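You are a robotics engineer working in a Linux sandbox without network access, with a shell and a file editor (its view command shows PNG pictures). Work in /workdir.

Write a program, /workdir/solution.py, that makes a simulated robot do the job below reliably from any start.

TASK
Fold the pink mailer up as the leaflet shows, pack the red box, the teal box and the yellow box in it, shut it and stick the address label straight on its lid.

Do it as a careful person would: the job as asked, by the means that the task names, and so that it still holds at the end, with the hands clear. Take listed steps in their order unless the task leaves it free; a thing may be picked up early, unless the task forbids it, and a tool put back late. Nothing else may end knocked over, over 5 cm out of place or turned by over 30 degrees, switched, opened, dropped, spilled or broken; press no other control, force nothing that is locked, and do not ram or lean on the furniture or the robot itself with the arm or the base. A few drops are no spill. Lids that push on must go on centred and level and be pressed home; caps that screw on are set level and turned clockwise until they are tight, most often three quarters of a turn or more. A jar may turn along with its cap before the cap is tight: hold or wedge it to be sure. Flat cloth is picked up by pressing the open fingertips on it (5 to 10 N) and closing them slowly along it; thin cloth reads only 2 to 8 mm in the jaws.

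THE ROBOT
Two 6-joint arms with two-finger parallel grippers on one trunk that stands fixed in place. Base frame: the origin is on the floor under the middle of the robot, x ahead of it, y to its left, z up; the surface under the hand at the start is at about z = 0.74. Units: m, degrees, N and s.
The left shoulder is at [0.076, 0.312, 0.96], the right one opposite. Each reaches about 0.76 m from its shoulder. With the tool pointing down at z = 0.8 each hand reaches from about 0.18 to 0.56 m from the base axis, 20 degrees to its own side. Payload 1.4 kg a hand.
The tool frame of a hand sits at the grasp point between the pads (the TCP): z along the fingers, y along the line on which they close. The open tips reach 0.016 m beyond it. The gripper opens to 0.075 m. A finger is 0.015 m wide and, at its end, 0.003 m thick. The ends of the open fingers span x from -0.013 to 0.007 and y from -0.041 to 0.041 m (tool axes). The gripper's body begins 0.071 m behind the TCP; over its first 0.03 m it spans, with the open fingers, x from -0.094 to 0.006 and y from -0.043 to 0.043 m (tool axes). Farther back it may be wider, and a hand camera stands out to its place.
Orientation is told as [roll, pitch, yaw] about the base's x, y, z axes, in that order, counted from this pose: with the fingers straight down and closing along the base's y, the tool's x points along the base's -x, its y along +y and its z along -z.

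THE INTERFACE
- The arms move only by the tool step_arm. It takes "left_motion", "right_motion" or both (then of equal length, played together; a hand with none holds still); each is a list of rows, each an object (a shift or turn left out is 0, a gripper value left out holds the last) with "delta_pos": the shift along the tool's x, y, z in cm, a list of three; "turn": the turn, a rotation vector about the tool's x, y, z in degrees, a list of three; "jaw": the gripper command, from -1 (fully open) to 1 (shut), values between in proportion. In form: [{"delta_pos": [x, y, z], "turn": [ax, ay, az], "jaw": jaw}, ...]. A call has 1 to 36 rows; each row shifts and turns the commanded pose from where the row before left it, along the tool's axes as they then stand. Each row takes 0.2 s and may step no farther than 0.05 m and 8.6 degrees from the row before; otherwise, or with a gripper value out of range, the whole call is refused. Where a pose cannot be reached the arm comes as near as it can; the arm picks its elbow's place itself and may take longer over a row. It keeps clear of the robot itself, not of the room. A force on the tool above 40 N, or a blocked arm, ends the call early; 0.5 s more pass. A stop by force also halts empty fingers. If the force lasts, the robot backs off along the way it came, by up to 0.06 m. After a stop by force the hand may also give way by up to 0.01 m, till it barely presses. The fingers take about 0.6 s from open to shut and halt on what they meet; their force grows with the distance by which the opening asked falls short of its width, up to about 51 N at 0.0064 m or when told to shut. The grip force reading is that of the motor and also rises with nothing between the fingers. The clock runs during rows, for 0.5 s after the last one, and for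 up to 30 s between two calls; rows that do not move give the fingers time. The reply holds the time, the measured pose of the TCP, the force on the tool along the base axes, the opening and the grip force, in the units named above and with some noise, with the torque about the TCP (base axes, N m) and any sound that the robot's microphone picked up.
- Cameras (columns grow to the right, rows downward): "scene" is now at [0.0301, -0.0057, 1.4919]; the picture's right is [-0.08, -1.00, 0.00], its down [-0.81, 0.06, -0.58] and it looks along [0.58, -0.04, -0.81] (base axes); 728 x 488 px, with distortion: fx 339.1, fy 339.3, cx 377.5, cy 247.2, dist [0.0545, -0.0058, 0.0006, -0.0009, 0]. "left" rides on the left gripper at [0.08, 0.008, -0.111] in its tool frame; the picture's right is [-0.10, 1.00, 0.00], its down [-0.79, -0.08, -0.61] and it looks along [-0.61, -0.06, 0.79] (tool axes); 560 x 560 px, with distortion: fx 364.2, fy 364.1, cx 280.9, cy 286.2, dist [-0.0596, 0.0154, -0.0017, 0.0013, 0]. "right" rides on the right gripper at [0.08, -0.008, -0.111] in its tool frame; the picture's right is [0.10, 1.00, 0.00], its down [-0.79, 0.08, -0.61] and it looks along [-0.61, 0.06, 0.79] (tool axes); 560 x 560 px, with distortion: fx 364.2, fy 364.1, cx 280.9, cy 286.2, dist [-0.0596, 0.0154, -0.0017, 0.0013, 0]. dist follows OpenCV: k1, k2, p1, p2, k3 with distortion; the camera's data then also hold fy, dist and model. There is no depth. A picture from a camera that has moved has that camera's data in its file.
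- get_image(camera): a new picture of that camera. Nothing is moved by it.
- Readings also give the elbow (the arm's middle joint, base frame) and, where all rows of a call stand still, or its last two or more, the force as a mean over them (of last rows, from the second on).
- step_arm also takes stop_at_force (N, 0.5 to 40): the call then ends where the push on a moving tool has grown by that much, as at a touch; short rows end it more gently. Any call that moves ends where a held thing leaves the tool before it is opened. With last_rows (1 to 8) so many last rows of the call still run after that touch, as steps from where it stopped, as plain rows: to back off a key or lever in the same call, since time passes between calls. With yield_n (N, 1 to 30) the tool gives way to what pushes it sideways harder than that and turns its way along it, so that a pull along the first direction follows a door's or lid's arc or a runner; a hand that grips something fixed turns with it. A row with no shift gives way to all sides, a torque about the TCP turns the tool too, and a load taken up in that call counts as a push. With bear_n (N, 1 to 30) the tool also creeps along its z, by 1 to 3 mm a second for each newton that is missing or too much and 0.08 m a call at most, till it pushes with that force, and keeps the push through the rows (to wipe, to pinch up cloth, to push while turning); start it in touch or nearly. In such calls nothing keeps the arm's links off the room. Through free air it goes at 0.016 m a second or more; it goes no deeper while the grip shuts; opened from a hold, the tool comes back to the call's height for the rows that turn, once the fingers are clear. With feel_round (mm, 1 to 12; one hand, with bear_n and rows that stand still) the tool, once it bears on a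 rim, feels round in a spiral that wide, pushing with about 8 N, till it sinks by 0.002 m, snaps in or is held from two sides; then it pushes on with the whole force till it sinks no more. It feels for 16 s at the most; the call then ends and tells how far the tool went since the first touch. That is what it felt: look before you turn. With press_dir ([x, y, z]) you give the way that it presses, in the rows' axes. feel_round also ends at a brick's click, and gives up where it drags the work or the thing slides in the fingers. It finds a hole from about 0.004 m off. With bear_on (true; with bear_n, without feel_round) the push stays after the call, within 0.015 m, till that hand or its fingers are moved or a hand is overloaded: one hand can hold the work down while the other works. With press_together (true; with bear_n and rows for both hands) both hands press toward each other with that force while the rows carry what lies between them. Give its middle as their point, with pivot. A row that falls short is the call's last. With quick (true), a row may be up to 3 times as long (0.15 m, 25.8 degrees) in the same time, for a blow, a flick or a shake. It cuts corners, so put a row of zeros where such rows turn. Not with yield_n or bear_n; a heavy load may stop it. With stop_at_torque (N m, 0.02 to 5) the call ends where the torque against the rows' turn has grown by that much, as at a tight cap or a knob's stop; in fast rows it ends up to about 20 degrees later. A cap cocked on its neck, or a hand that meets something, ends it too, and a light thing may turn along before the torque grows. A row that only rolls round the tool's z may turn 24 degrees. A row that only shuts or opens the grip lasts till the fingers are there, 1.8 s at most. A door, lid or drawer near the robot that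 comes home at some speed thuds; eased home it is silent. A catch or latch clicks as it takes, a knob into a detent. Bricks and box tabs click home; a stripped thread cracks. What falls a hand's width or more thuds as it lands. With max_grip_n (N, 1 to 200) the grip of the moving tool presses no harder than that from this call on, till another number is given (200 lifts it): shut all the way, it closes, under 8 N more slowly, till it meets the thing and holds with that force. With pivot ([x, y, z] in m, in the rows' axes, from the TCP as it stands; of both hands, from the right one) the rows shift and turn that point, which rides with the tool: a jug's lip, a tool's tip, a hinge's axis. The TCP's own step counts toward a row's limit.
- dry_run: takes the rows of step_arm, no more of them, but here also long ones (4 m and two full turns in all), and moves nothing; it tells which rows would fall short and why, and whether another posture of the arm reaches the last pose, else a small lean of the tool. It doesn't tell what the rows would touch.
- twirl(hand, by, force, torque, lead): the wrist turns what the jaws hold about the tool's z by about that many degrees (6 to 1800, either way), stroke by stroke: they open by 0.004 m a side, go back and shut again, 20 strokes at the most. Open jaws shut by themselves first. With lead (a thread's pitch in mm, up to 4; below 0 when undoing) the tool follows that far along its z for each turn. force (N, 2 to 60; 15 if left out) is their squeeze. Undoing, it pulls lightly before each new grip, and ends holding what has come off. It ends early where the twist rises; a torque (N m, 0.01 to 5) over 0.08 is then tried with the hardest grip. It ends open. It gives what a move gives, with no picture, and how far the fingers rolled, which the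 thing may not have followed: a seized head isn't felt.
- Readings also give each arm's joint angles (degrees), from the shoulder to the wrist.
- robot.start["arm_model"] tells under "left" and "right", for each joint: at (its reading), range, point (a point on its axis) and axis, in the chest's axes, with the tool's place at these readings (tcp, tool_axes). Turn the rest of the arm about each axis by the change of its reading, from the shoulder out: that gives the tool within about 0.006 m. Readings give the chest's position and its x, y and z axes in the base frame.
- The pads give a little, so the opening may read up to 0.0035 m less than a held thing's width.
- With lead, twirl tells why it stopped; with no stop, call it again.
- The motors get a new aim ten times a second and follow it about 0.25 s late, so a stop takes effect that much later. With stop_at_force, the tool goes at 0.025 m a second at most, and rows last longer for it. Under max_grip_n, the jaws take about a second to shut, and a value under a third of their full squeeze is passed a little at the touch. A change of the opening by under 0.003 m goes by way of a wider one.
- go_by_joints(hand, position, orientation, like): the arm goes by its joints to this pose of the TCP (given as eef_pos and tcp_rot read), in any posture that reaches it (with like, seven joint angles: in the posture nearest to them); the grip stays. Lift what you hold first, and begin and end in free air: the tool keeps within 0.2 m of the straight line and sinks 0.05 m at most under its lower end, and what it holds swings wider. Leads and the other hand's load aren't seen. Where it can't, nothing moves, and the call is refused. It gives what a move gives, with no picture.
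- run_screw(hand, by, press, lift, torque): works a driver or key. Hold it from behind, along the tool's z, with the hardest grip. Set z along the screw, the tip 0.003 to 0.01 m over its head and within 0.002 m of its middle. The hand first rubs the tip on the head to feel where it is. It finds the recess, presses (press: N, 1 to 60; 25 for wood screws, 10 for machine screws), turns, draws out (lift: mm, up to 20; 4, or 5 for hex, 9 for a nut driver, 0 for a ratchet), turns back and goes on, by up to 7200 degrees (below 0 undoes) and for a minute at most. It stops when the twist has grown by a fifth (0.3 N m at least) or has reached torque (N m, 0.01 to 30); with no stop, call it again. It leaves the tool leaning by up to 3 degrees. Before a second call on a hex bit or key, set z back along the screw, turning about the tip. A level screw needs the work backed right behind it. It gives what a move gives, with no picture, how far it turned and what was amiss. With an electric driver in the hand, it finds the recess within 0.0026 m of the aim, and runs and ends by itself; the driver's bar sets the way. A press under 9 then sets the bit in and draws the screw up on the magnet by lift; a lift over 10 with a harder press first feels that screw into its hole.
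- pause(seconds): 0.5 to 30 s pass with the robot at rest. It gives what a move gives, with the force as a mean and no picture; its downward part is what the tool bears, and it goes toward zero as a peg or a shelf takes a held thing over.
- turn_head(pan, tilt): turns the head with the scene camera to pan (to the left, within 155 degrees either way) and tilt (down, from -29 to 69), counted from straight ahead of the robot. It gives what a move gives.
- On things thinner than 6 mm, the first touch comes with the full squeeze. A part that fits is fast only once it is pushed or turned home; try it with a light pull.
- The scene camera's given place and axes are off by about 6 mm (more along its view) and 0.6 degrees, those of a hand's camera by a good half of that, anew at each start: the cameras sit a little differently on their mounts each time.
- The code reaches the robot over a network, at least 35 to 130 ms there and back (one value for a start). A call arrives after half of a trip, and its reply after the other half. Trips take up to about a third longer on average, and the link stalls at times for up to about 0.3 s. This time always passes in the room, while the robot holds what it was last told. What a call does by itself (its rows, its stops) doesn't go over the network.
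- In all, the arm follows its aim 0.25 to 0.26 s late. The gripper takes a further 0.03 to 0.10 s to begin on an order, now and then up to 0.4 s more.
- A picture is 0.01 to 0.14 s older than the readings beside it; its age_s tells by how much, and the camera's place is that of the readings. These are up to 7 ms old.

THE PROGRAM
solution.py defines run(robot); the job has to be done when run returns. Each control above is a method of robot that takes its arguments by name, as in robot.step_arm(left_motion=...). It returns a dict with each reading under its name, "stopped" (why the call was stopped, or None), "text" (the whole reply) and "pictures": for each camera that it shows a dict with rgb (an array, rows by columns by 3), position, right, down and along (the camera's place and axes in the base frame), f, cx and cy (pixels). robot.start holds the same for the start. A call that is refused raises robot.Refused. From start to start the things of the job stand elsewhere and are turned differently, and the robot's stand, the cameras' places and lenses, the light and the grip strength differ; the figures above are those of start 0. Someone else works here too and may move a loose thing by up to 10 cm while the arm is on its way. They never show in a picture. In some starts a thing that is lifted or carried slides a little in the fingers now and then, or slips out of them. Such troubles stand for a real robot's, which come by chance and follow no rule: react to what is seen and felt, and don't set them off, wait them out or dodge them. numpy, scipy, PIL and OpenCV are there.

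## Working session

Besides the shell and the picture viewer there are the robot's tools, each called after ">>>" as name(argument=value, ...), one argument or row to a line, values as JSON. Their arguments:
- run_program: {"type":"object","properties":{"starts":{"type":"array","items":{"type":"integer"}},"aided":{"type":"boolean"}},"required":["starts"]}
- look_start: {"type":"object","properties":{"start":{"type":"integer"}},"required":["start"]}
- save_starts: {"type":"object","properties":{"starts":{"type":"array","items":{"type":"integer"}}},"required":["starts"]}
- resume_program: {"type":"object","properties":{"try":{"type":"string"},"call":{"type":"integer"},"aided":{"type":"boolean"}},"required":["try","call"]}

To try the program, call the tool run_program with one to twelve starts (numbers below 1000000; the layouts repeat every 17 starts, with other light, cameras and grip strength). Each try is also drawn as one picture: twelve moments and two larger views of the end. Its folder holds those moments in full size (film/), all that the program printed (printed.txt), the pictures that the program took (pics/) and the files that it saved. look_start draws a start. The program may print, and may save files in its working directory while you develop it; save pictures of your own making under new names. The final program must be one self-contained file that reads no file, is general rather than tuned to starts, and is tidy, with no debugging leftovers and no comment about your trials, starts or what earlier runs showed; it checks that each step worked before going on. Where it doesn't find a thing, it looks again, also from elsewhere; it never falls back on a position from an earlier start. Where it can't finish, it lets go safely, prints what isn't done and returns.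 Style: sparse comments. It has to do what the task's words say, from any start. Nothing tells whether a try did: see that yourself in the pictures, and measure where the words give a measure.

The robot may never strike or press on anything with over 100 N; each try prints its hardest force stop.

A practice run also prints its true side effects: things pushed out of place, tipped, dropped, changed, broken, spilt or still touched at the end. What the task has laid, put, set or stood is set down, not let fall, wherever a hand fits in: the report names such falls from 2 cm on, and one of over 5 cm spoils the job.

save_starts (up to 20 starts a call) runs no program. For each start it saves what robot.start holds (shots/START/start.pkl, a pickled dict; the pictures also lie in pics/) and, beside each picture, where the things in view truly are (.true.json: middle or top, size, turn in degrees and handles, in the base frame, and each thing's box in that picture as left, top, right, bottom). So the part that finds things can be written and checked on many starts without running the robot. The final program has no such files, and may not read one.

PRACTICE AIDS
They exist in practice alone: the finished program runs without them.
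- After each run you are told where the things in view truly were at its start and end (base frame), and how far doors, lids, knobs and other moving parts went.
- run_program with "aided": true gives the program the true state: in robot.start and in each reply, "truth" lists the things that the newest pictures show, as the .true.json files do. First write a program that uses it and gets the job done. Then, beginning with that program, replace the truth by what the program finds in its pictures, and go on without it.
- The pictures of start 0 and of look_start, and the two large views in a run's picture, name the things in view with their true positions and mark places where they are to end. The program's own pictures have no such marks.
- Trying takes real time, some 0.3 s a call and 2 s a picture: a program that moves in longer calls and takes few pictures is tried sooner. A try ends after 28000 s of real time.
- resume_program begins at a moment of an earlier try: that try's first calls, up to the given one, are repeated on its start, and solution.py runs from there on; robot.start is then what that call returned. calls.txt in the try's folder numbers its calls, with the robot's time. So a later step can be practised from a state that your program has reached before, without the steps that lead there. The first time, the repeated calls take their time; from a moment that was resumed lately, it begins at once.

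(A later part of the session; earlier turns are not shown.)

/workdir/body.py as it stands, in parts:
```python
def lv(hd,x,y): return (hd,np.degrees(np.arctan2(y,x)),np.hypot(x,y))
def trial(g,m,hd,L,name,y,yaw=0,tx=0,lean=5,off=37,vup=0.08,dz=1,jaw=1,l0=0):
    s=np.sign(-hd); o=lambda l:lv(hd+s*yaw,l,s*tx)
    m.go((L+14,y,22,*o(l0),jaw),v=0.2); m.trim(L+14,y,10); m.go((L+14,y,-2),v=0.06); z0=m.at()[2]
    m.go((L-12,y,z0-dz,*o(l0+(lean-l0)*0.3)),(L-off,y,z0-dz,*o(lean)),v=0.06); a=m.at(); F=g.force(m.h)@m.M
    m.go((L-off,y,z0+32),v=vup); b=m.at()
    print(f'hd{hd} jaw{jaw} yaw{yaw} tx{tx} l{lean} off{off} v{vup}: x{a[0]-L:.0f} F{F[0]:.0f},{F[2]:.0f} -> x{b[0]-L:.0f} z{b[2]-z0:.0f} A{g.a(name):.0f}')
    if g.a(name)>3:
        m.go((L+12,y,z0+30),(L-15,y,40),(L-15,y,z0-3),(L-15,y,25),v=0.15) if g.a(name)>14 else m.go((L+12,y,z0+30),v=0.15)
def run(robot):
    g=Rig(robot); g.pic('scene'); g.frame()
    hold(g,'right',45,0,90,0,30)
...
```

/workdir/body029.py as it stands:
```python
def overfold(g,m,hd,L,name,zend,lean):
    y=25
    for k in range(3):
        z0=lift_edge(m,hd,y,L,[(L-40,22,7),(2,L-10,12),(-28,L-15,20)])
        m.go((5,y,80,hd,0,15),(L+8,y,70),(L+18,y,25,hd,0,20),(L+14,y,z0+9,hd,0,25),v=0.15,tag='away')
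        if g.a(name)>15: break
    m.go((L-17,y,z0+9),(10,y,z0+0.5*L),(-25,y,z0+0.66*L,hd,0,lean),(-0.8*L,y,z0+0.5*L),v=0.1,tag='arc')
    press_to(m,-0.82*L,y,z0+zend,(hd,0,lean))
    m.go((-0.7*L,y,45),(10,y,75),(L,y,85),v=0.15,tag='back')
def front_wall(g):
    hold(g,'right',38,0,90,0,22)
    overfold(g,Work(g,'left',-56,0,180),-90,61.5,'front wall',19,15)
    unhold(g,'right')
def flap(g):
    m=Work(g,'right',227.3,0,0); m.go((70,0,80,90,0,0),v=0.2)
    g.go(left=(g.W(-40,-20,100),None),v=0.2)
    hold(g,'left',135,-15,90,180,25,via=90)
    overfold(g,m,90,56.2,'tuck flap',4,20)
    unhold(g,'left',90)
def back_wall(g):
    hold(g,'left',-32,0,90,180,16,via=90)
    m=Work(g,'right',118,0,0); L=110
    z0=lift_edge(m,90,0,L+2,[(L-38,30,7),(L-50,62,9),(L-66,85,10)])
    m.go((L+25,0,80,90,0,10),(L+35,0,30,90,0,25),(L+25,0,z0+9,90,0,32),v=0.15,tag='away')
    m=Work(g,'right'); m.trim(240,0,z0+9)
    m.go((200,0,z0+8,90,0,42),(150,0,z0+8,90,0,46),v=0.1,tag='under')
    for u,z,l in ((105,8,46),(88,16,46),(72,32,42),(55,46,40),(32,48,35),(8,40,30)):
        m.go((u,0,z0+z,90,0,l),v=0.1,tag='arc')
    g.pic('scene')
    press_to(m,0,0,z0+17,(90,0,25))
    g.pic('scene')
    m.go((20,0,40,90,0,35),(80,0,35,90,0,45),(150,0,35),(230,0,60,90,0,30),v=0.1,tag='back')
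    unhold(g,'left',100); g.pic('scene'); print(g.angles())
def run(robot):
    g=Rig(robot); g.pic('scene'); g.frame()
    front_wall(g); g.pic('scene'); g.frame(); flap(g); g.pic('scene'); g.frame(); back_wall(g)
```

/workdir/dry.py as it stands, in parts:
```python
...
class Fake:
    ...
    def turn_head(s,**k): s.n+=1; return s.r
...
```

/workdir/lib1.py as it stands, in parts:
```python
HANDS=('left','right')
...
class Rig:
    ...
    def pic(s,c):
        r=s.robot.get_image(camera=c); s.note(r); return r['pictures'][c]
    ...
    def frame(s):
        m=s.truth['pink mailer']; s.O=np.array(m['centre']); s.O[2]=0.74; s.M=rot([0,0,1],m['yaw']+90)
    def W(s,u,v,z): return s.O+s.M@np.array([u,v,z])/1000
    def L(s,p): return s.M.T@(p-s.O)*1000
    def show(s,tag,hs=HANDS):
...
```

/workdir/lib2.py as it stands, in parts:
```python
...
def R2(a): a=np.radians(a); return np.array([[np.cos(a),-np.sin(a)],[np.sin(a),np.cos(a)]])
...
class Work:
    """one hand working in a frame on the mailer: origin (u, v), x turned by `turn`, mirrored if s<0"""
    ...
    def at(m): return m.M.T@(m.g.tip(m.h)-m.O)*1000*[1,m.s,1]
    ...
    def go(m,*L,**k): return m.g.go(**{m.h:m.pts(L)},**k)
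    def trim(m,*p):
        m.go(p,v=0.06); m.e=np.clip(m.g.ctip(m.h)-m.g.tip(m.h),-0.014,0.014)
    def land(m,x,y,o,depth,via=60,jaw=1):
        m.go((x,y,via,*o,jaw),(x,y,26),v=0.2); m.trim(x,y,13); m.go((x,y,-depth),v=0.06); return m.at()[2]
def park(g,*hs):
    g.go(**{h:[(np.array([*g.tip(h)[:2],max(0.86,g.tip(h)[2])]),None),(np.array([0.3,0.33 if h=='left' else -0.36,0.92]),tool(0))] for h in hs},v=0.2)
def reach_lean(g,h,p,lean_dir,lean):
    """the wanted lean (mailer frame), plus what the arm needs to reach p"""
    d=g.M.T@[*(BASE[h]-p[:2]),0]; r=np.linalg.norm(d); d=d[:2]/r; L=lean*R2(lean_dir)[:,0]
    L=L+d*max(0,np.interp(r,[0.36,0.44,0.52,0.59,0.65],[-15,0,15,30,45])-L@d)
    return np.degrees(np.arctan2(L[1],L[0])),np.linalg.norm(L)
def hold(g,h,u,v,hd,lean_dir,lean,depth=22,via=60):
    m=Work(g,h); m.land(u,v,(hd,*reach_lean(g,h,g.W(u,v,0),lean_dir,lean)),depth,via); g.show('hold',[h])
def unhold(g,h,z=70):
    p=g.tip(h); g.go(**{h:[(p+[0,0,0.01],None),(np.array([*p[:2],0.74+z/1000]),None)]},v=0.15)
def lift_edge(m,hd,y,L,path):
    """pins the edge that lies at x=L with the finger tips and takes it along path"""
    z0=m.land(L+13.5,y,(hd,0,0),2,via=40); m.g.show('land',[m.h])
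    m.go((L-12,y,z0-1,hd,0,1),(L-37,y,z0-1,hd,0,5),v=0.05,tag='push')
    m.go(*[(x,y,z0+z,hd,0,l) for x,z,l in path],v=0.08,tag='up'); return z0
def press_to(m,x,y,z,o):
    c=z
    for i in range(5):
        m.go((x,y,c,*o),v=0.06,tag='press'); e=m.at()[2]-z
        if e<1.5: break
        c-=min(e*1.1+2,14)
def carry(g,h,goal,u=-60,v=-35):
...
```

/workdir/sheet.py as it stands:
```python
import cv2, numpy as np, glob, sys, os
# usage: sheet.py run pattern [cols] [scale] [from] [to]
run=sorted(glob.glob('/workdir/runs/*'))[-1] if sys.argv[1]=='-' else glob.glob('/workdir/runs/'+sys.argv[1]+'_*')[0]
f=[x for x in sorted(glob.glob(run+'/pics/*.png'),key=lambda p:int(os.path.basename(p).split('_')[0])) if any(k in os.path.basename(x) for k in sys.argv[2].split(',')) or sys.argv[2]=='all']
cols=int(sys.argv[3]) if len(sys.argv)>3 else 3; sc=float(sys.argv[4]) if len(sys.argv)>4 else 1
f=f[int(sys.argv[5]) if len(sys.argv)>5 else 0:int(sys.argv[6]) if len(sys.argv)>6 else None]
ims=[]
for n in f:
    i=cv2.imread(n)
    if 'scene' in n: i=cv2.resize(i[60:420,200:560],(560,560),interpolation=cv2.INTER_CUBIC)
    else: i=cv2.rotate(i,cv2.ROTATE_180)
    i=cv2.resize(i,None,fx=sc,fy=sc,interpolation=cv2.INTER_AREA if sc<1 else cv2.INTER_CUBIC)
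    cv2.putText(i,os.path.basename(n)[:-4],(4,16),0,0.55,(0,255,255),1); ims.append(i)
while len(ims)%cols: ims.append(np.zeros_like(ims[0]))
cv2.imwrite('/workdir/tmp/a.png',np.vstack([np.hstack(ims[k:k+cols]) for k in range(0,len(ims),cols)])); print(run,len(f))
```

```bash
cd /workdir; python3 - <<'E'
s=open('lib2.py').read()
a=s.index('def hold('); b=s.index('def unhold(')
s=s[:a]+'''def hold(g,h,u,v,hd,lean_dir,lean,force=15,via=60):
    m=Work(g,h); ld,l=reach_lean(g,h,g.W(u,v,0),lean_dir,lean)
    m.go((u,v,via,hd,ld,l,1),(u,v,26),v=0.2); m.trim(u,v,13)
    b=np.radians(max(l-14,0)); along,across=force*np.cos(b)/0.65,force*np.sin(b)/0.17; l=np.radians(l)
    x,y=R2(ld)[:,0]*(across*np.cos(l)-along*np.sin(l))
    m.go((u,v,0),(u+x,v+y,-along*np.cos(l)-across*np.sin(l)),v=0.07); g.show('hold',[h])
'''+s[b:]
a=s.index('def lift_edge('); b=s.index('def press_to(')
s=s[:a]+'''def lv(hd,x,y): return (hd,np.degrees(np.arctan2(y,x)),np.hypot(x,y))
def lift_edge(m,hd,y,L):
    """pins the edge that lies at x=L with the finger tips and raises it a little"""
    for k,(yaw,tx) in enumerate(((0,0),(-5,0),(0,3),(5,0),(0,-3),(-8,2))):
        o=lambda l:lv(hd+np.sign(-hd)*yaw,l,np.sign(-hd)*tx)
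        z0=m.land(L+14,y,o(0),2,via=35)
        m.go((L-14,y,z0-2,*o(3)),(L-45,y,z0-3,*o(9)),v=0.06,tag='push')
        m.go((L-45,y,z0+36),v=0.15,tag='up')
        if m.at()[0]>L-16: return z0
    return None
'''+s[b:]
open('lib2.py','w').write(s)
s=open('body029.py').read()
a=s.index("    for k in range(3):"); b=s.index("    m.go((L-17,y,z0+9)")
s=s[:a]+'''    z0=lift_edge(m,hd,y,L)
    m.go((10,y,z0+L-8,hd,0,10),(0,y,z0+L+6,hd,0,13),(-28,y,z0+L,hd,0,20),v=0.08,tag='over')
    m.go((5,y,90,hd,0,15),(L+8,y,80),(L+18,y,30,hd,0,15),(L+14,y,z0+9,hd,0,20),v=0.15,tag='away')
'''+s[b:]
s=s.replace("hold(g,'right',38,0,90,0,22)","hold(g,'right',28,0,90,0,22)")
s=s.replace("z0=lift_edge(m,90,0,L+2,[(L-38,30,7),(L-50,62,9),(L-66,85,10)])","z0=lift_edge(m,90,0,L+2); m.go((L-50,0,z0+70),(L-66,0,z0+92),v=0.08,tag='lid up')")
s=s.replace("front_wall(g); g.pic('scene'); g.frame(); flap(g)","front_wall(g); park(g,'left'); carry(g,'right',[0.38,-0.01,-90]); flap(g)")
s=s.replace("m.go((70,0,80,90,0,0),v=0.2)\n    g.go(left=(g.W(-40,-20,100),None),v=0.2)","m.go((70,0,90,90,0,0),v=0.2)")
open('body.py','w').write(s)
E
./mk 020
```

```text
00:06:19
```

>>> resume_program(
  try="020_start5",
  call=23,
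  aided=true,
)

```text
start 5: the program ran to its end; ended at 129 s after 69 calls; force stops 1, the hardest at 42 N; side effects: none; picture: runs/032_start5/film.png
truly, at the start (base frame, m): pink mailer middle [0.427, -0.176, 0.741], turned -110.0 degrees; red box middle [0.524, 0.158, 0.759], turned -91.0 degrees; pink mailer inside top [0.431, -0.178, 0.742], turned -110.0 degrees; teal box middle [0.439, 0.16, 0.76], turned -91.0 degrees; yellow box middle [0.354, 0.161, 0.759], turned -91.0 degrees; address label middle [0.467, -0.48, 0.815], turned -98.0 degrees; pink mailer right front ear middle [0.308, -0.253, 0.741], turned to -0.0 degrees (shut 90.0, open 0.0); pink mailer right outer wall middle [0.385, -0.291, 0.741], turned to -0.0 degrees (shut 90.0, open 0.0); pink mailer front wall middle [0.345, -0.147, 0.741], turned to 0.0 degrees (shut 90.0, open 0.0); pink mailer right wall top middle [0.374, -0.322, 0.741], turned to 0.0 degrees (shut 90.0, open 0.0); purple gift board middle [0.439, 0.16, 0.745], turned -91.0 degrees; pink mailer right inner wall middle [0.362, -0.353, 0.741], turned to 0.0 degrees (shut 90.0, open 0.0); pink mailer left front ear middle [0.385, -0.041, 0.741], turned to -0.0 degrees (shut 90.0, open 0.0); pink mailer right back ear middle [0.468, -0.312, 0.741], turned to 0.0 degrees (shut 90.0, open 0.0); pink mailer back wall middle [0.509, -0.206, 0.741], turned to -0.0 degrees (shut 90.0, open 0.0); pink mailer left inner wall middle [0.491, 0.0, 0.741], turned to 0.0 degrees (shut 90.0, open 0.0)
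truly, at the end (base frame, m): pink mailer middle [0.382, -0.049, 0.741], turned -169.0 degrees; red box middle [0.524, 0.158, 0.759], turned -91.0 degrees; pink mailer inside top [0.383, -0.052, 0.742], turned -169.0 degrees; teal box middle [0.439, 0.16, 0.76], turned -91.0 degrees; yellow box middle [0.354, 0.161, 0.759], turned -91.0 degrees; address label middle [0.467, -0.48, 0.815], turned -98.0 degrees; pink mailer tuck flap middle [0.4, -0.143, 0.853], turned to 88.4 degrees (shut 90.0, open 0.0); pink mailer lid middle [0.405, -0.167, 0.796], turned to 86.8 degrees (shut 90.0, open 0.0); pink mailer front wall middle [0.365, 0.037, 0.741], turned to 0.4 degrees (shut 90.0, open 0.0); pink mailer right lid wing middle [0.301, -0.188, 0.797], turned to -1.2 degrees (shut 90.0, open 0.0); pink mailer back wall middle [0.398, -0.134, 0.741], turned to 0.0 degrees (shut 90.0, open 0.0); pink mailer left lid wing middle [0.509, -0.148, 0.797], turned to -1.2 degrees (shut 90.0, open 0.0); pink mailer right outer wall middle [0.262, -0.072, 0.741], turned to 0.0 degrees (shut 90.0, open 0.0); pink mailer left outer wall middle [0.502, -0.025, 0.741], turned to -0.0 degrees (shut 90.0, open 0.0); pink mailer right front ear middle [0.255, 0.014, 0.741], turned to 0.4 degrees (shut 90.0, open 0.0); pink mailer left front ear middle [0.477, 0.057, 0.741], turned to 0.4 degrees (shut 90.0, open 0.0)
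truly, parts that move: pink mailer right front ear turns from 90 (shut) to 0 (open) degrees: -0 at the start, -0 to 0.5 on the way, 0.4 at the end; pink mailer right outer wall turns from 90 (shut) to 0 (open) degrees: -0 at the start, -0 to -0 on the way, 0 at the end; pink mailer front wall turns from 90 (shut) to 0 (open) degrees: 0 at the start, 0 to 7.4 on the way, 0.4 at the end; pink mailer right wall top turns from 90 (shut) to 0 (open) degrees: 0 at the start, 0 to 0.1 on the way, 0 at the end; pink mailer right inner wall turns from 90 (shut) to 0 (open) degrees: 0 at the start, 0 to 0 on the way, -0 at the end; pink mailer left front ear turns from 90 (shut) to 0 (open) degrees: -0 at the start, -0 to 0.4 on the way, 0.4 at the end; pink mailer right back ear turns from 90 (shut) to 0 (open) degrees: 0 at the start, 0 to 0.4 on the way, 0.4 at the end; pink mailer back wall turns from 90 (shut) to 0 (open) degrees: -0 at the start, -0.1 to 15 on the way, 0 at the end
-2 0] F[1.4 1. 1.5] | M[-1 -10 1] -171/0 TF104
away  r c[297 25 3] m[294.1 24.1 11.8] e[0 0 0] F[-0.5 -1.6 0.8] | M[-1 -10 1] -171/0 TF51
arc  r c[182 25 22] m[190.1 25.7 19.6] e[0 -1 0] F[2.1 1.9 0.4] | M[ 0 -10 1] -171/0 TF150
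press  r c[181 25 -2] m[185.2 25.3 7.6] e[0 0 0] F[1.6 -0.6 2.3] | M[ 0 -10 1] -171/0 TF168
press  r c[181 25 -8] m[184.7 25.3 4.8] e[0 0 0] F[1.8 -0.4 5.3] | M[ 0 -10 1] -171/0 TF172
back  r c[283 25 79] m[281.7 25.4 82.7] e[1 0 0] F[-1.5 -1.7 -0.3] | M[ 0 -10 1] -171/0 TF90
hold  l c[-31 2 -35] m[-23.3 2.7 1.7] e[0 -1 0] F[-4.6 -3. 10. ] | M[3 1 1] -171/0 TF90
push  r c[186 -3 -11] m[229.8 2.5 -0.4] e[1 -9 0] F[10. -1. 6.3] | M[3 2 1] -171/0 TF105
up   r c[186 -3 28] m[228.6 0.8 19.8] e[1 -8 0] F[7.2 -0.1 -1.3] | M[3 1 1] -171/0 BW3 LID6 TF104
lid up  r c[163 -3 84] m[192.1 1.6 82.8] e[1 -6 0] F[4.8 0.4 3.2] | M[3 1 1] -172/0 LID50 TF91
away  r c[254 -3 1] m[253.4 -3.3 2.6] e[0 -1 0] F[-0.4 -2.2 0.8] | M[3 2 1] -172/0 LID19 TF90
under  r c[148 5 13] m[154. 4.3 9.7] e[0 -1 0] F[2.9 -0.6 0.4] | M[3 2 1] -172/0 BW6 LID40 TF90
arc  r c[103 5 13] m[129.1 6.8 18.6] e[0 -2 -2] F[11.5 -0.5 6.7] | M[3 2 1] -172/0 LID64 TF90
arc  r c[86 5 21] m[112.3 8.4 13. ] e[1 -4 -1] F[7. 0.6 0.7] | M[1 2 1] -171/0 BW5 LID103 TF90
arc  r c[70 5 37] m[81.9 7.2 28.9] e[1 -3 0] F[2.3 0.1 0.4] | M[0 1 1] -172/0 BW4 LID139 TF89
arc  r c[53 5 51] m[58.9 7.1 45.6] e[0 0 0] F[0.6 0.7 -0.2] | M[0 1 1] -172/0 BW6 LID139 TF89
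arc  r c[30 5 53] m[33.6 4.5 50.3] e[0 0 0] F[1.5 0.4 0. ] | M[0 1 1] -172/0 BW9 LID144 TF89
arc  r c[6 5 45] m[24.8 3.9 47.9] e[-2 -1 -2] F[8.6 -2. 8.2] | M[0 1 1] -172/0 BW15 LLW-1 LID144 RLW-1 TF89
press  r c[-2 5 22] m[24.7 4.2 46.9] e[-1 -2 -2] F[12.4 -1.7 17.2] | M[0 1 1] -172/0 BW14 LLW-2 LID145 RLW-2 TF89
press  r c[-2 5 8] m[24.5 3.9 46.1] e[-2 -2 -2] F[14.2 -2.5 19.9] | M[0 1 1] -172/0 BW14 LLW-2 LID145 RLW-2 TF89
press  r c[-2 5 -6] m[25.7 3.7 44.7] e[-2 -2 -2] F[16.6 -3.3 26.2] | M[0 1 1] -172/0 BW12 LLW-3 LID146 RLW-3 TF88
press  r c[-2 5 -20] m[27.7 2. 39.2] e[-3 -2 -2] F[20.1 -4.6 32.5] | M[0 1 1] -172/0 BW7 LLW-8 LID149 RLW-8 TF87
STOP press stopped in row 2 (right hand): the force on the tool passed its limit at 42 N (the readings are from after the stop); the commanded pose is now the measured one
press  r c[31 -3 47] m[30.9 -2.9 47.2] e[0 0 0] F[0.5 -0.6 2. ] | M[-5 -1 1] -171/0 BW6 LLW-7 LID147 RLW-7 TF87
back  r c[228 5 66] m[221.3 6.1 48.9] e[0 1 0] F[0.3 -0.7 -1.4] | M[-20 7 1] -169/0 LID87 TF88
LLW-1 LID87 RLW-1 TF88
```

```bash
cd /workdir; cut -c1-200 $(ls -d runs/* | tail -1)/printed.txt | head -30; python3 sheet.py - scene 4 0.55
```

```text
resumed 36.0 36.0
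hold  r c[30 -3 -32] m[28.9 -0.4 -1.5] e[0 1 -1] F[5.3 -3.9 16.7] | M[0 0 1] -176/0 
push  l c[-78 -26 -17] m[-113.6 -28.9 0.6] e[-1 7 0] F[-6.4 -0.7 4.1] | M[0 0 1] -176/0 
up   l c[-78 -26 22] m[-113.1 -28.4 9.5] e[-1 7 0] F[-5.3 1.3 -1.7] | M[0 0 1] -176/0 FW7
over  l c[-33 -26 48] m[-35.3 -24.4 53.3] e[0 1 0] F[-1.4 -1.3 0.1] | M[0 0 1] -176/0 
away  l c[-137 -26 -5] m[-133.7 -25.5 7.1] e[0 0 0] F[1. 1.2 0.7] | M[0 0 1] -176/0 
arc  l c[-12 -26 17] m[-9.8 -26.3 29.5] e[0 -1 0] F[-0.7 -1.4 0.5] | M[-1 0 1] -176/0 
press  l c[-11 -26 5] m[-11.5 -29.7 17.4] e[0 0 0] F[-0.3 -1. 0. ] | M[-1 0 1] -176/0 
back  l c[-123 -26 71] m[-119.5 -23.9 73.5] e[0 1 1] F[1.4 1.4 0.6] | M[-1 0 1] -176/0 
grip  r c[-57 -35 31] m[-61. -36.4 38.3] e[0 1 0] F[-0.1 0.8 0.3] | M[0 0 1] -176/0 
carried r c[-119 -35 31] m[-119.7 -33.5 36.8] e[0 1 0] F[0.4 -0. -0.2] | M[0 0 1] -176/0 
left it r c[-119 -35 101] m[-116.8 -37.1 93.6] e[-1 0 0] F[-0.5 0.4 -1.9] | M[0 0 1] -176/0 
[  0.388  -0.07  -86.   ]
hold  l c[122 -21 -49] m[147.2 -10. 6. ] e[2 -6 -1] F[-1.8 0. 8.6] | M[10 2 1] -176/0 
push  r c[238 25 -9] m[292.2 29.6 -0.2] e[ 1 -10 0] F[10.6 0.9 5.3] | M[10 1 1] -176/0 
up   r c[238 25 30] m[278.5 37.9 23.1] e[3 -8 0] F[6.3 2.1 -0.7] | M[2 -8 1] -172/0 TF22
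over  r c[199 25 50] m[209.5 32.6 54.6] e[2 -2 0] F[1.4 1. 1.5] | M[-1 -10 1] -171/0 TF104
away  r c[297 25 3] m[294.1 24.1 11.8] e[0 0 0] F[-0.5 -1.6 0.8] | M[-1 -10 1] -171/0 TF51
arc  r c[182 25 22] m[190.1 25.7 19.6] e[0 -1 0] F[2.1 1.9 0.4] | M[ 0 -10 1] -171/0 TF150
press  r c[181 25 -2] m[185.2 25.3 7.6] e[0 0 0] F[1.6 -0.6 2.3] | M[ 0 -10 1] -171/0 TF168
press  r c[181 25 -8] m[184.7 25.3 4.8] e[0 0 0] F[1.8 -0.4 5.3] | M[ 0 -10 1] -171/0 TF172
back  r c[283 25 79] m[281.7 25.4 82.7] e[1 0 0] F[-1.5 -1.7 -0.3] | M[ 0 -10 1] -171/0 TF90
hold  l c[-31 2 -35] m[-23.3 2.7 1.7] e[0 -1 0] F[-4.6 -3. 10. ] | M[3 1 1] -171/0 TF90
push  r c[186 -3 -11] m[229.8 2.5 -0.4] e[1 -9 0] F[10. -1. 6.3] | M[3 2 1] -171/0 TF105
up   r c[186 -3 28] m[228.6 0.8 19.8] e[1 -8 0] F[7.2 -0.1 -1.3] | M[3 1 1] -171/0 BW3 LID6 TF104
lid up  r c[163 -3 84] m[192.1 1.6 82.8] e[1 -6 0] F[4.8 0.4 3.2] | M[3 1 1] -172/0 LID50 TF91
away  r c[254 -3 1] m[253.4 -3.3 2.6] e[0 -1 0] F[-0.4 -2.2 0.8] | M[3 2 1] -172/0 LID19 TF90
under  r c[148 5 13] m[154. 4.3 9.7] e[0 -1 0] F[2.9 -0.6 0.4] | M[3 2 1] -172/0 BW6 LID40 TF90
arc  r c[103 5 13] m[129.1 6.8 18.6] e[0 -2 -2] F[11.5 -0.5 6.7] | M[3 2 1] -172/0 LID64 TF90
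arc  r c[86 5 21] m[112.3 8.4 13. ] e[1 -4 -1] F[7. 0.6 0.7] | M[1 2 1] -171/0 BW5 LID103 TF90
/workdir/runs/032_start5 7
```

```bash
cd /workdir; python3 - <<'E'
s=open('lib2.py').read()
s=s.replace("def lift_edge(m,hd,y,L):","def lift_edge(m,hd,y,L,top):")
s=s.replace("""        m.go((L-45,y,z0+36),v=0.15,tag='up')
        if m.at()[0]>L-16: return z0
""","""        m.go((L-45,y,z0+40),(top[0],y,z0+top[1],*o(12)),v=0.12,tag='up')
        if m.at()[0]>top[0]+16: return z0
        y=-y
""")
open('lib2.py','w').write(s)
s=open('body.py').read()
s=s.replace("z0=lift_edge(m,hd,y,L)\n    m.go((10,y,z0+L-8,hd,0,10),(0,y,z0+L+6,hd,0,13),(-28","z0=lift_edge(m,hd,y,L,(L-56,L))\n    m.go((-5,y,z0+L+6,hd,0,15),(-28")
s=s.replace("z0=lift_edge(m,90,0,L+2); m.go((L-50,0,z0+70),(L-66,0,z0+92),v=0.08,tag='lid up')","z0=lift_edge(m,90,0,L+2,(L-62,88))")
a=s.index("    m=Work(g,'right'); m.trim(240"); b=s.index("        m.go((u,0,z0+z,90,0,l)")
s=s[:a]+'''    m=Work(g,'right'); m.trim(245,0,z0+9)
    m.go((200,0,z0+9,90,0,42),(145,0,z0+9,90,0,46),v=0.1,tag='under')
    m.trim(142,0,z0+6); m.go((142,0,z0-6),v=0.05,tag='low'); z0=m.at()[2]
    for u,z,l in ((112,-2,46),(88,0,46),(78,22,44),(60,42,40),(35,50,35),(8,42,30)):
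'''+s[b:]
open('body.py','w').write(s)
E
./mk 020
```

```text
00:09:31
```

>>> resume_program(
  try="020_start5",
  call=23,
  aided=true,
)

```text
start 5: the program crashed; ended at 80 s after 34 calls; force stops 0; side effects: gift mailer is still touched; picture: runs/033_start5/film.png
truly, at the start (base frame, m): pink mailer middle [0.427, -0.176, 0.741], turned -110.0 degrees; red box middle [0.524, 0.158, 0.759], turned -91.0 degrees; pink mailer inside top [0.431, -0.178, 0.742], turned -110.0 degrees; teal box middle [0.439, 0.16, 0.76], turned -91.0 degrees; yellow box middle [0.354, 0.161, 0.759], turned -91.0 degrees; address label middle [0.467, -0.48, 0.815], turned -98.0 degrees; pink mailer right front ear middle [0.308, -0.253, 0.741], turned to -0.0 degrees (shut 90.0, open 0.0); pink mailer right outer wall middle [0.385, -0.291, 0.741], turned to -0.0 degrees (shut 90.0, open 0.0); pink mailer front wall middle [0.345, -0.147, 0.741], turned to 0.0 degrees (shut 90.0, open 0.0); pink mailer right wall top middle [0.374, -0.322, 0.741], turned to 0.0 degrees (shut 90.0, open 0.0); purple gift board middle [0.439, 0.16, 0.745], turned -91.0 degrees; pink mailer right inner wall middle [0.362, -0.353, 0.741], turned to 0.0 degrees (shut 90.0, open 0.0); pink mailer left front ear middle [0.385, -0.041, 0.741], turned to -0.0 degrees (shut 90.0, open 0.0); pink mailer right back ear middle [0.468, -0.312, 0.741], turned to 0.0 degrees (shut 90.0, open 0.0); pink mailer back wall middle [0.509, -0.206, 0.741], turned to -0.0 degrees (shut 90.0, open 0.0); pink mailer left inner wall middle [0.491, 0.0, 0.741], turned to 0.0 degrees (shut 90.0, open 0.0)
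truly, at the end (base frame, m): pink mailer middle [0.389, -0.069, 0.741], turned -176.0 degrees; red box middle [0.524, 0.158, 0.759], turned -91.0 degrees; pink mailer inside top [0.389, -0.073, 0.742], turned -176.0 degrees; teal box middle [0.439, 0.16, 0.76], turned -91.0 degrees; yellow box middle [0.354, 0.161, 0.759], turned -91.0 degrees; pink mailer back wall middle [0.395, -0.156, 0.741], turned to 0.0 degrees (shut 90.0, open 0.0); pink mailer front wall middle [0.383, 0.017, 0.741], turned to -0.0 degrees (shut 90.0, open 0.0); pink mailer left front ear middle [0.496, 0.023, 0.741], turned to 0.3 degrees (shut 90.0, open 0.0); pink mailer right back ear middle [0.282, -0.162, 0.741], turned to 0.3 degrees (shut 90.0, open 0.0); pink mailer left back ear middle [0.508, -0.147, 0.741], turned to 0.3 degrees (shut 90.0, open 0.0); pink mailer right outer wall middle [0.267, -0.077, 0.741], turned to 0.0 degrees (shut 90.0, open 0.0); pink mailer left outer wall middle [0.511, -0.061, 0.741], turned to 0.0 degrees (shut 90.0, open 0.0); pink mailer lid middle [0.4, -0.242, 0.741], turned to -0.0 degrees (shut 90.0, open 0.0); pink mailer right front ear middle [0.271, 0.009, 0.741], turned to 0.4 degrees (shut 90.0, open 0.0); pink mailer right wall top middle [0.234, -0.079, 0.741], turned to 0.1 degrees (shut 90.0, open 0.0); pink mailer left wall top middle [0.544, -0.059, 0.741], turned to -0.0 degrees (shut 90.0, open 0.0)
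truly, parts that move: pink mailer right front ear turns from 90 (shut) to 0 (open) degrees: -0 at the start, -0 to 0.4 on the way, 0.4 at the end; pink mailer right outer wall turns from 90 (shut) to 0 (open) degrees: -0 at the start, -0 to -0 on the way, 0 at the end; pink mailer front wall turns from 90 (shut) to 0 (open) degrees: 0 at the start, 0 to 0.4 on the way, -0 at the end; pink mailer right wall top turns from 90 (shut) to 0 (open) degrees: 0 at the start, 0 to 0.1 on the way, 0.1 at the end; pink mailer right inner wall turns from 90 (shut) to 0 (open) degrees: 0 at the start, 0 to 0 on the way, -0 at the end; pink mailer left front ear turns from 90 (shut) to 0 (open) degrees: -0 at the start, -0 to 0.3 on the way, 0.3 at the end; pink mailer right back ear turns from 90 (shut) to 0 (open) degrees: 0 at the start, 0 to 0.3 on the way, 0.3 at the end; pink mailer back wall turns from 90 (shut) to 0 (open) degrees: -0 at the start, -0 to -0 on the way, 0 at the end
resumed 36.0 36.0
hold  r c[29 -4 -32] m[28.6 -0.5 -1.4] e[0 2 0] F[5.6 -1.4 14.7] | M[0 0 1] -176/0 
push  l c[-78 -26 -17] m[-113.7 -27.9 0.1] e[-1 7 0] F[-8.1 -1.2 6.9] | M[0 0 1] -176/0 
up   l c[-67 -26 47] m[-70.8 -29.1 46.3] e[-1 2 0] F[2.3 1.5 -0.2] | M[0 0 1] -176/0 
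push  l c[-77 27 -16] m[-112.8 20.8 0.5] e[-2 7 0] F[-8.3 -1.8 4.9] | M[0 0 1] -176/0 
up   l c[-66 27 49] m[-71.4 24.4 47.5] e[-1 2 0] F[1.9 2.4 0.5] | M[-1 0 1] -176/0 
push  l c[-75 -26 -17] m[-113.4 -25.1 0.7] e[-1 7 0] F[-9.1 -0.3 8.3] | M[-1 0 1] -176/0 
up   l c[-64 -26 48] m[-73. -30.1 47.9] e[-1 2 -1] F[0.4 0.1 0.4] | M[-1 0 1] -176/0 
push  l c[-75 30 -14] m[-114.4 24.5 0.5] e[-2 7 0] F[-9. -1.9 5. ] | M[-1 0 1] -176/0 
up   l c[-64 30 50] m[-68. 26.7 48.7] e[-1 1 0] F[0.9 0.3 -0.3] | M[-1 0 1] -176/0 
push  l c[-78 -27 -17] m[-114.5 -25.7 0.3] e[0 7 0] F[-8.4 0.5 6.2] | M[-1 0 1] -176/0 
up   l c[-67 -27 48] m[-72.2 -32.2 45.5] e[-1 2 0] F[1.7 -0.2 -1. ] | M[-2 0 1] -176/0 
push  l c[-78 26 -17] m[-114.6 20.1 0.1] e[-2 7 0] F[-8.5 -1.2 5. ] | M[-2 0 1] -176/0 
up   l c[-67 26 48] m[-73.1 21.1 46.4] e[-1 2 0] F[2. 1.5 -0.3] | M[-2 0 1] -176/0 
Traceback (most recent call last):
  File "solution.py", line 287, in run
    front_wall(g); park(g,'left'); carry(g,'right',[0.38,-0.01,-90]); flap(g); g.pic('scene'); g.frame(); back_wall(g)
    ~~~~~~~~~~^^^
  File "solution.py", line 263, in front_wall
    overfold(g,Work(g,'left',-56,0,180),-90,61.5,'front wall',19,15)
    ~~~~~~~~^^^^^^^^^^^^^^^^^^^^^^^^^^^^^^^^^^^^^^^^^^^^^^^^^^^^^^^^
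  File "solution.py", line 256, in overfold
    m.go((-5,y,z0+L+6,hd,0,15),(-28,y,z0+L,hd,0,20),v=0.08,tag='over')
               ~~^~
TypeError: unsupported operand type(s) for +: 'NoneType' and 'float'
```

```bash
cd /workdir; cut -c1-200 $(ls -d runs/* | tail -1)/printed.txt | head -26; python3 sheet.py - scene 4 0.55
```

```text
resumed 36.0 36.0
hold  r c[29 -4 -32] m[28.6 -0.5 -1.4] e[0 2 0] F[5.6 -1.4 14.7] | M[0 0 1] -176/0 
push  l c[-78 -26 -17] m[-113.7 -27.9 0.1] e[-1 7 0] F[-8.1 -1.2 6.9] | M[0 0 1] -176/0 
up   l c[-67 -26 47] m[-70.8 -29.1 46.3] e[-1 2 0] F[2.3 1.5 -0.2] | M[0 0 1] -176/0 
push  l c[-77 27 -16] m[-112.8 20.8 0.5] e[-2 7 0] F[-8.3 -1.8 4.9] | M[0 0 1] -176/0 
up   l c[-66 27 49] m[-71.4 24.4 47.5] e[-1 2 0] F[1.9 2.4 0.5] | M[-1 0 1] -176/0 
push  l c[-75 -26 -17] m[-113.4 -25.1 0.7] e[-1 7 0] F[-9.1 -0.3 8.3] | M[-1 0 1] -176/0 
up   l c[-64 -26 48] m[-73. -30.1 47.9] e[-1 2 -1] F[0.4 0.1 0.4] | M[-1 0 1] -176/0 
push  l c[-75 30 -14] m[-114.4 24.5 0.5] e[-2 7 0] F[-9. -1.9 5. ] | M[-1 0 1] -176/0 
up   l c[-64 30 50] m[-68. 26.7 48.7] e[-1 1 0] F[0.9 0.3 -0.3] | M[-1 0 1] -176/0 
push  l c[-78 -27 -17] m[-114.5 -25.7 0.3] e[0 7 0] F[-8.4 0.5 6.2] | M[-1 0 1] -176/0 
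up   l c[-67 -27 48] m[-72.2 -32.2 45.5] e[-1 2 0] F[1.7 -0.2 -1. ] | M[-2 0 1] -176/0 
push  l c[-78 26 -17] m[-114.6 20.1 0.1] e[-2 7 0] F[-8.5 -1.2 5. ] | M[-2 0 1] -176/0 
up   l c[-67 26 48] m[-73.1 21.1 46.4] e[-1 2 0] F[2. 1.5 -0.3] | M[-2 0 1] -176/0 
Traceback (most recent call last):
  File "solution.py", line 287, in run
    front_wall(g); park(g,'left'); carry(g,'right',[0.38,-0.01,-90]); flap(g); g.pic('scene'); g.frame(); back_wall(g)
    ~~~~~~~~~~^^^
  File "solution.py", line 263, in front_wall
    overfold(g,Work(g,'left',-56,0,180),-90,61.5,'front wall',19,15)
    ~~~~~~~~^^^^^^^^^^^^^^^^^^^^^^^^^^^^^^^^^^^^^^^^^^^^^^^^^^^^^^^^
  File "solution.py", line 256, in overfold
/workdir/runs/033_start5 1
```

```bash
cd /workdir; cp body.py body033.py; cat > body.py <<'E'
def trial(g,m,L,name,y,hd,lean,off,dz=2,vup=0.1,l0=0):
    o=lambda l:(hd,0,l)
    m.go((L+14,y,20,*o(l0),1),v=0.2); m.trim(L+14,y,10); m.go((L+14,y,-2),v=0.06); z0=m.at()[2]
    m.go((L-12,y,z0-dz,*o(l0+(lean-l0)*0.3)),(L-off,y,z0-dz,*o(lean)),v=0.06); a=m.at()
    m.go((L-off,y,z0+42),v=vup); b=m.at()
    A=[g.a(name+k) for k in ('outer wall','wall top','inner wall')]; ok=sum(A)>3
    m.go((L+12,y,z0+30),v=0.15)
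    return 'miss' if a[0]<L-14 else (f'OK z{b[2]-z0:.0f} '+'/'.join(f'{x:.0f}' for x in A) if ok else 'slip')
def run(robot):
    g=Rig(robot); park(g,*HANDS); robot.turn_head(pan=0,tilt=60); g.pic('scene'); g.frame(); out={}
    for s,n in ((1,'left '),(-1,'right ')):
        h,o=HANDS[::s]; hold(g,o,0,-s*20,0,-s*90,10)
        m=Work(g,h,0,s*90.7,s*90,s); b=g.truth['purple gift board' if s>0 else 'address label']
        if abs(g.L(np.array(b['centre']))[1])<305: print('no room',n); park(g,o); continue
        for hd,lean,off,l0 in ((-90,-5,37,-3),(-90,0,37,0),(-90,4,37,0),(-90,8,37,0),(-90,-2,52,-2),(-90,4,52,0),(-90,9,52,0),(0,-4,37,-4),(0,1,37,-2)):
            if hd==0 and s*g.O[1]>-0.05: continue
            print(n,hd,lean,off,[trial(g,m,127.8,n,y,hd,lean,off,l0=l0) for y in (-10,10)],round(g.a(n+'inner wall')+g.a(n+'outer wall')+g.a(n+'wall top'),1))
        unhold(g,o); park(g,*HANDS); g.pic('scene'); g.frame()
E
./mk; python3 - <<'E'
import json,numpy as np
for k in range(17):
    T={t['name']:t for t in json.load(open(f'/workdir/shots/{k}/pics/000_scene.true.json'))['things']}
    m=T.get('pink mailer'); 
    if not m: continue
    a=np.radians(m['yaw']+90); f=lambda n:np.round(1000*np.array([[np.cos(a),np.sin(a)],[-np.sin(a),np.cos(a)]])@(np.array(T[n]['centre'][:2])-m['centre'][:2])) if n in T else None
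    print(k,round(m['yaw']+90),f('teal box'),f('address label'))
E
```

```text
00:12:23
0 -25 [-116.  315.] [ 109. -318.]
1 -36 [-161.  264.] [ 243. -321.]
2 260 [-224.  -77.] [441.  14.]
3 114 [355. -91.] [-246.  188.]
4 14 [169. 236.] [ -50. -376.]
5 -20 [-104.  320.] [ 142. -272.]
6 -9 [188. 362.] [ 104. -303.]
7 -21 [-40. 384.] [ 112. -232.]
8 28 [202. 276.] [ -93. -335.]
9 -16 [-142.  396.] [ 133. -293.]
10 38 [163. 247.] [-206. -285.]
11 -33 [-133.  250.] [ 230. -330.]
12 15 [138. 282.] [ -69. -300.]
13 37 [276. 278.] [-117. -241.]
14 2 [-14. 440.] [  16. -333.]
15 -2 [190. 329.] None
16 102 [ 369. -148.] [-227.   81.]
```

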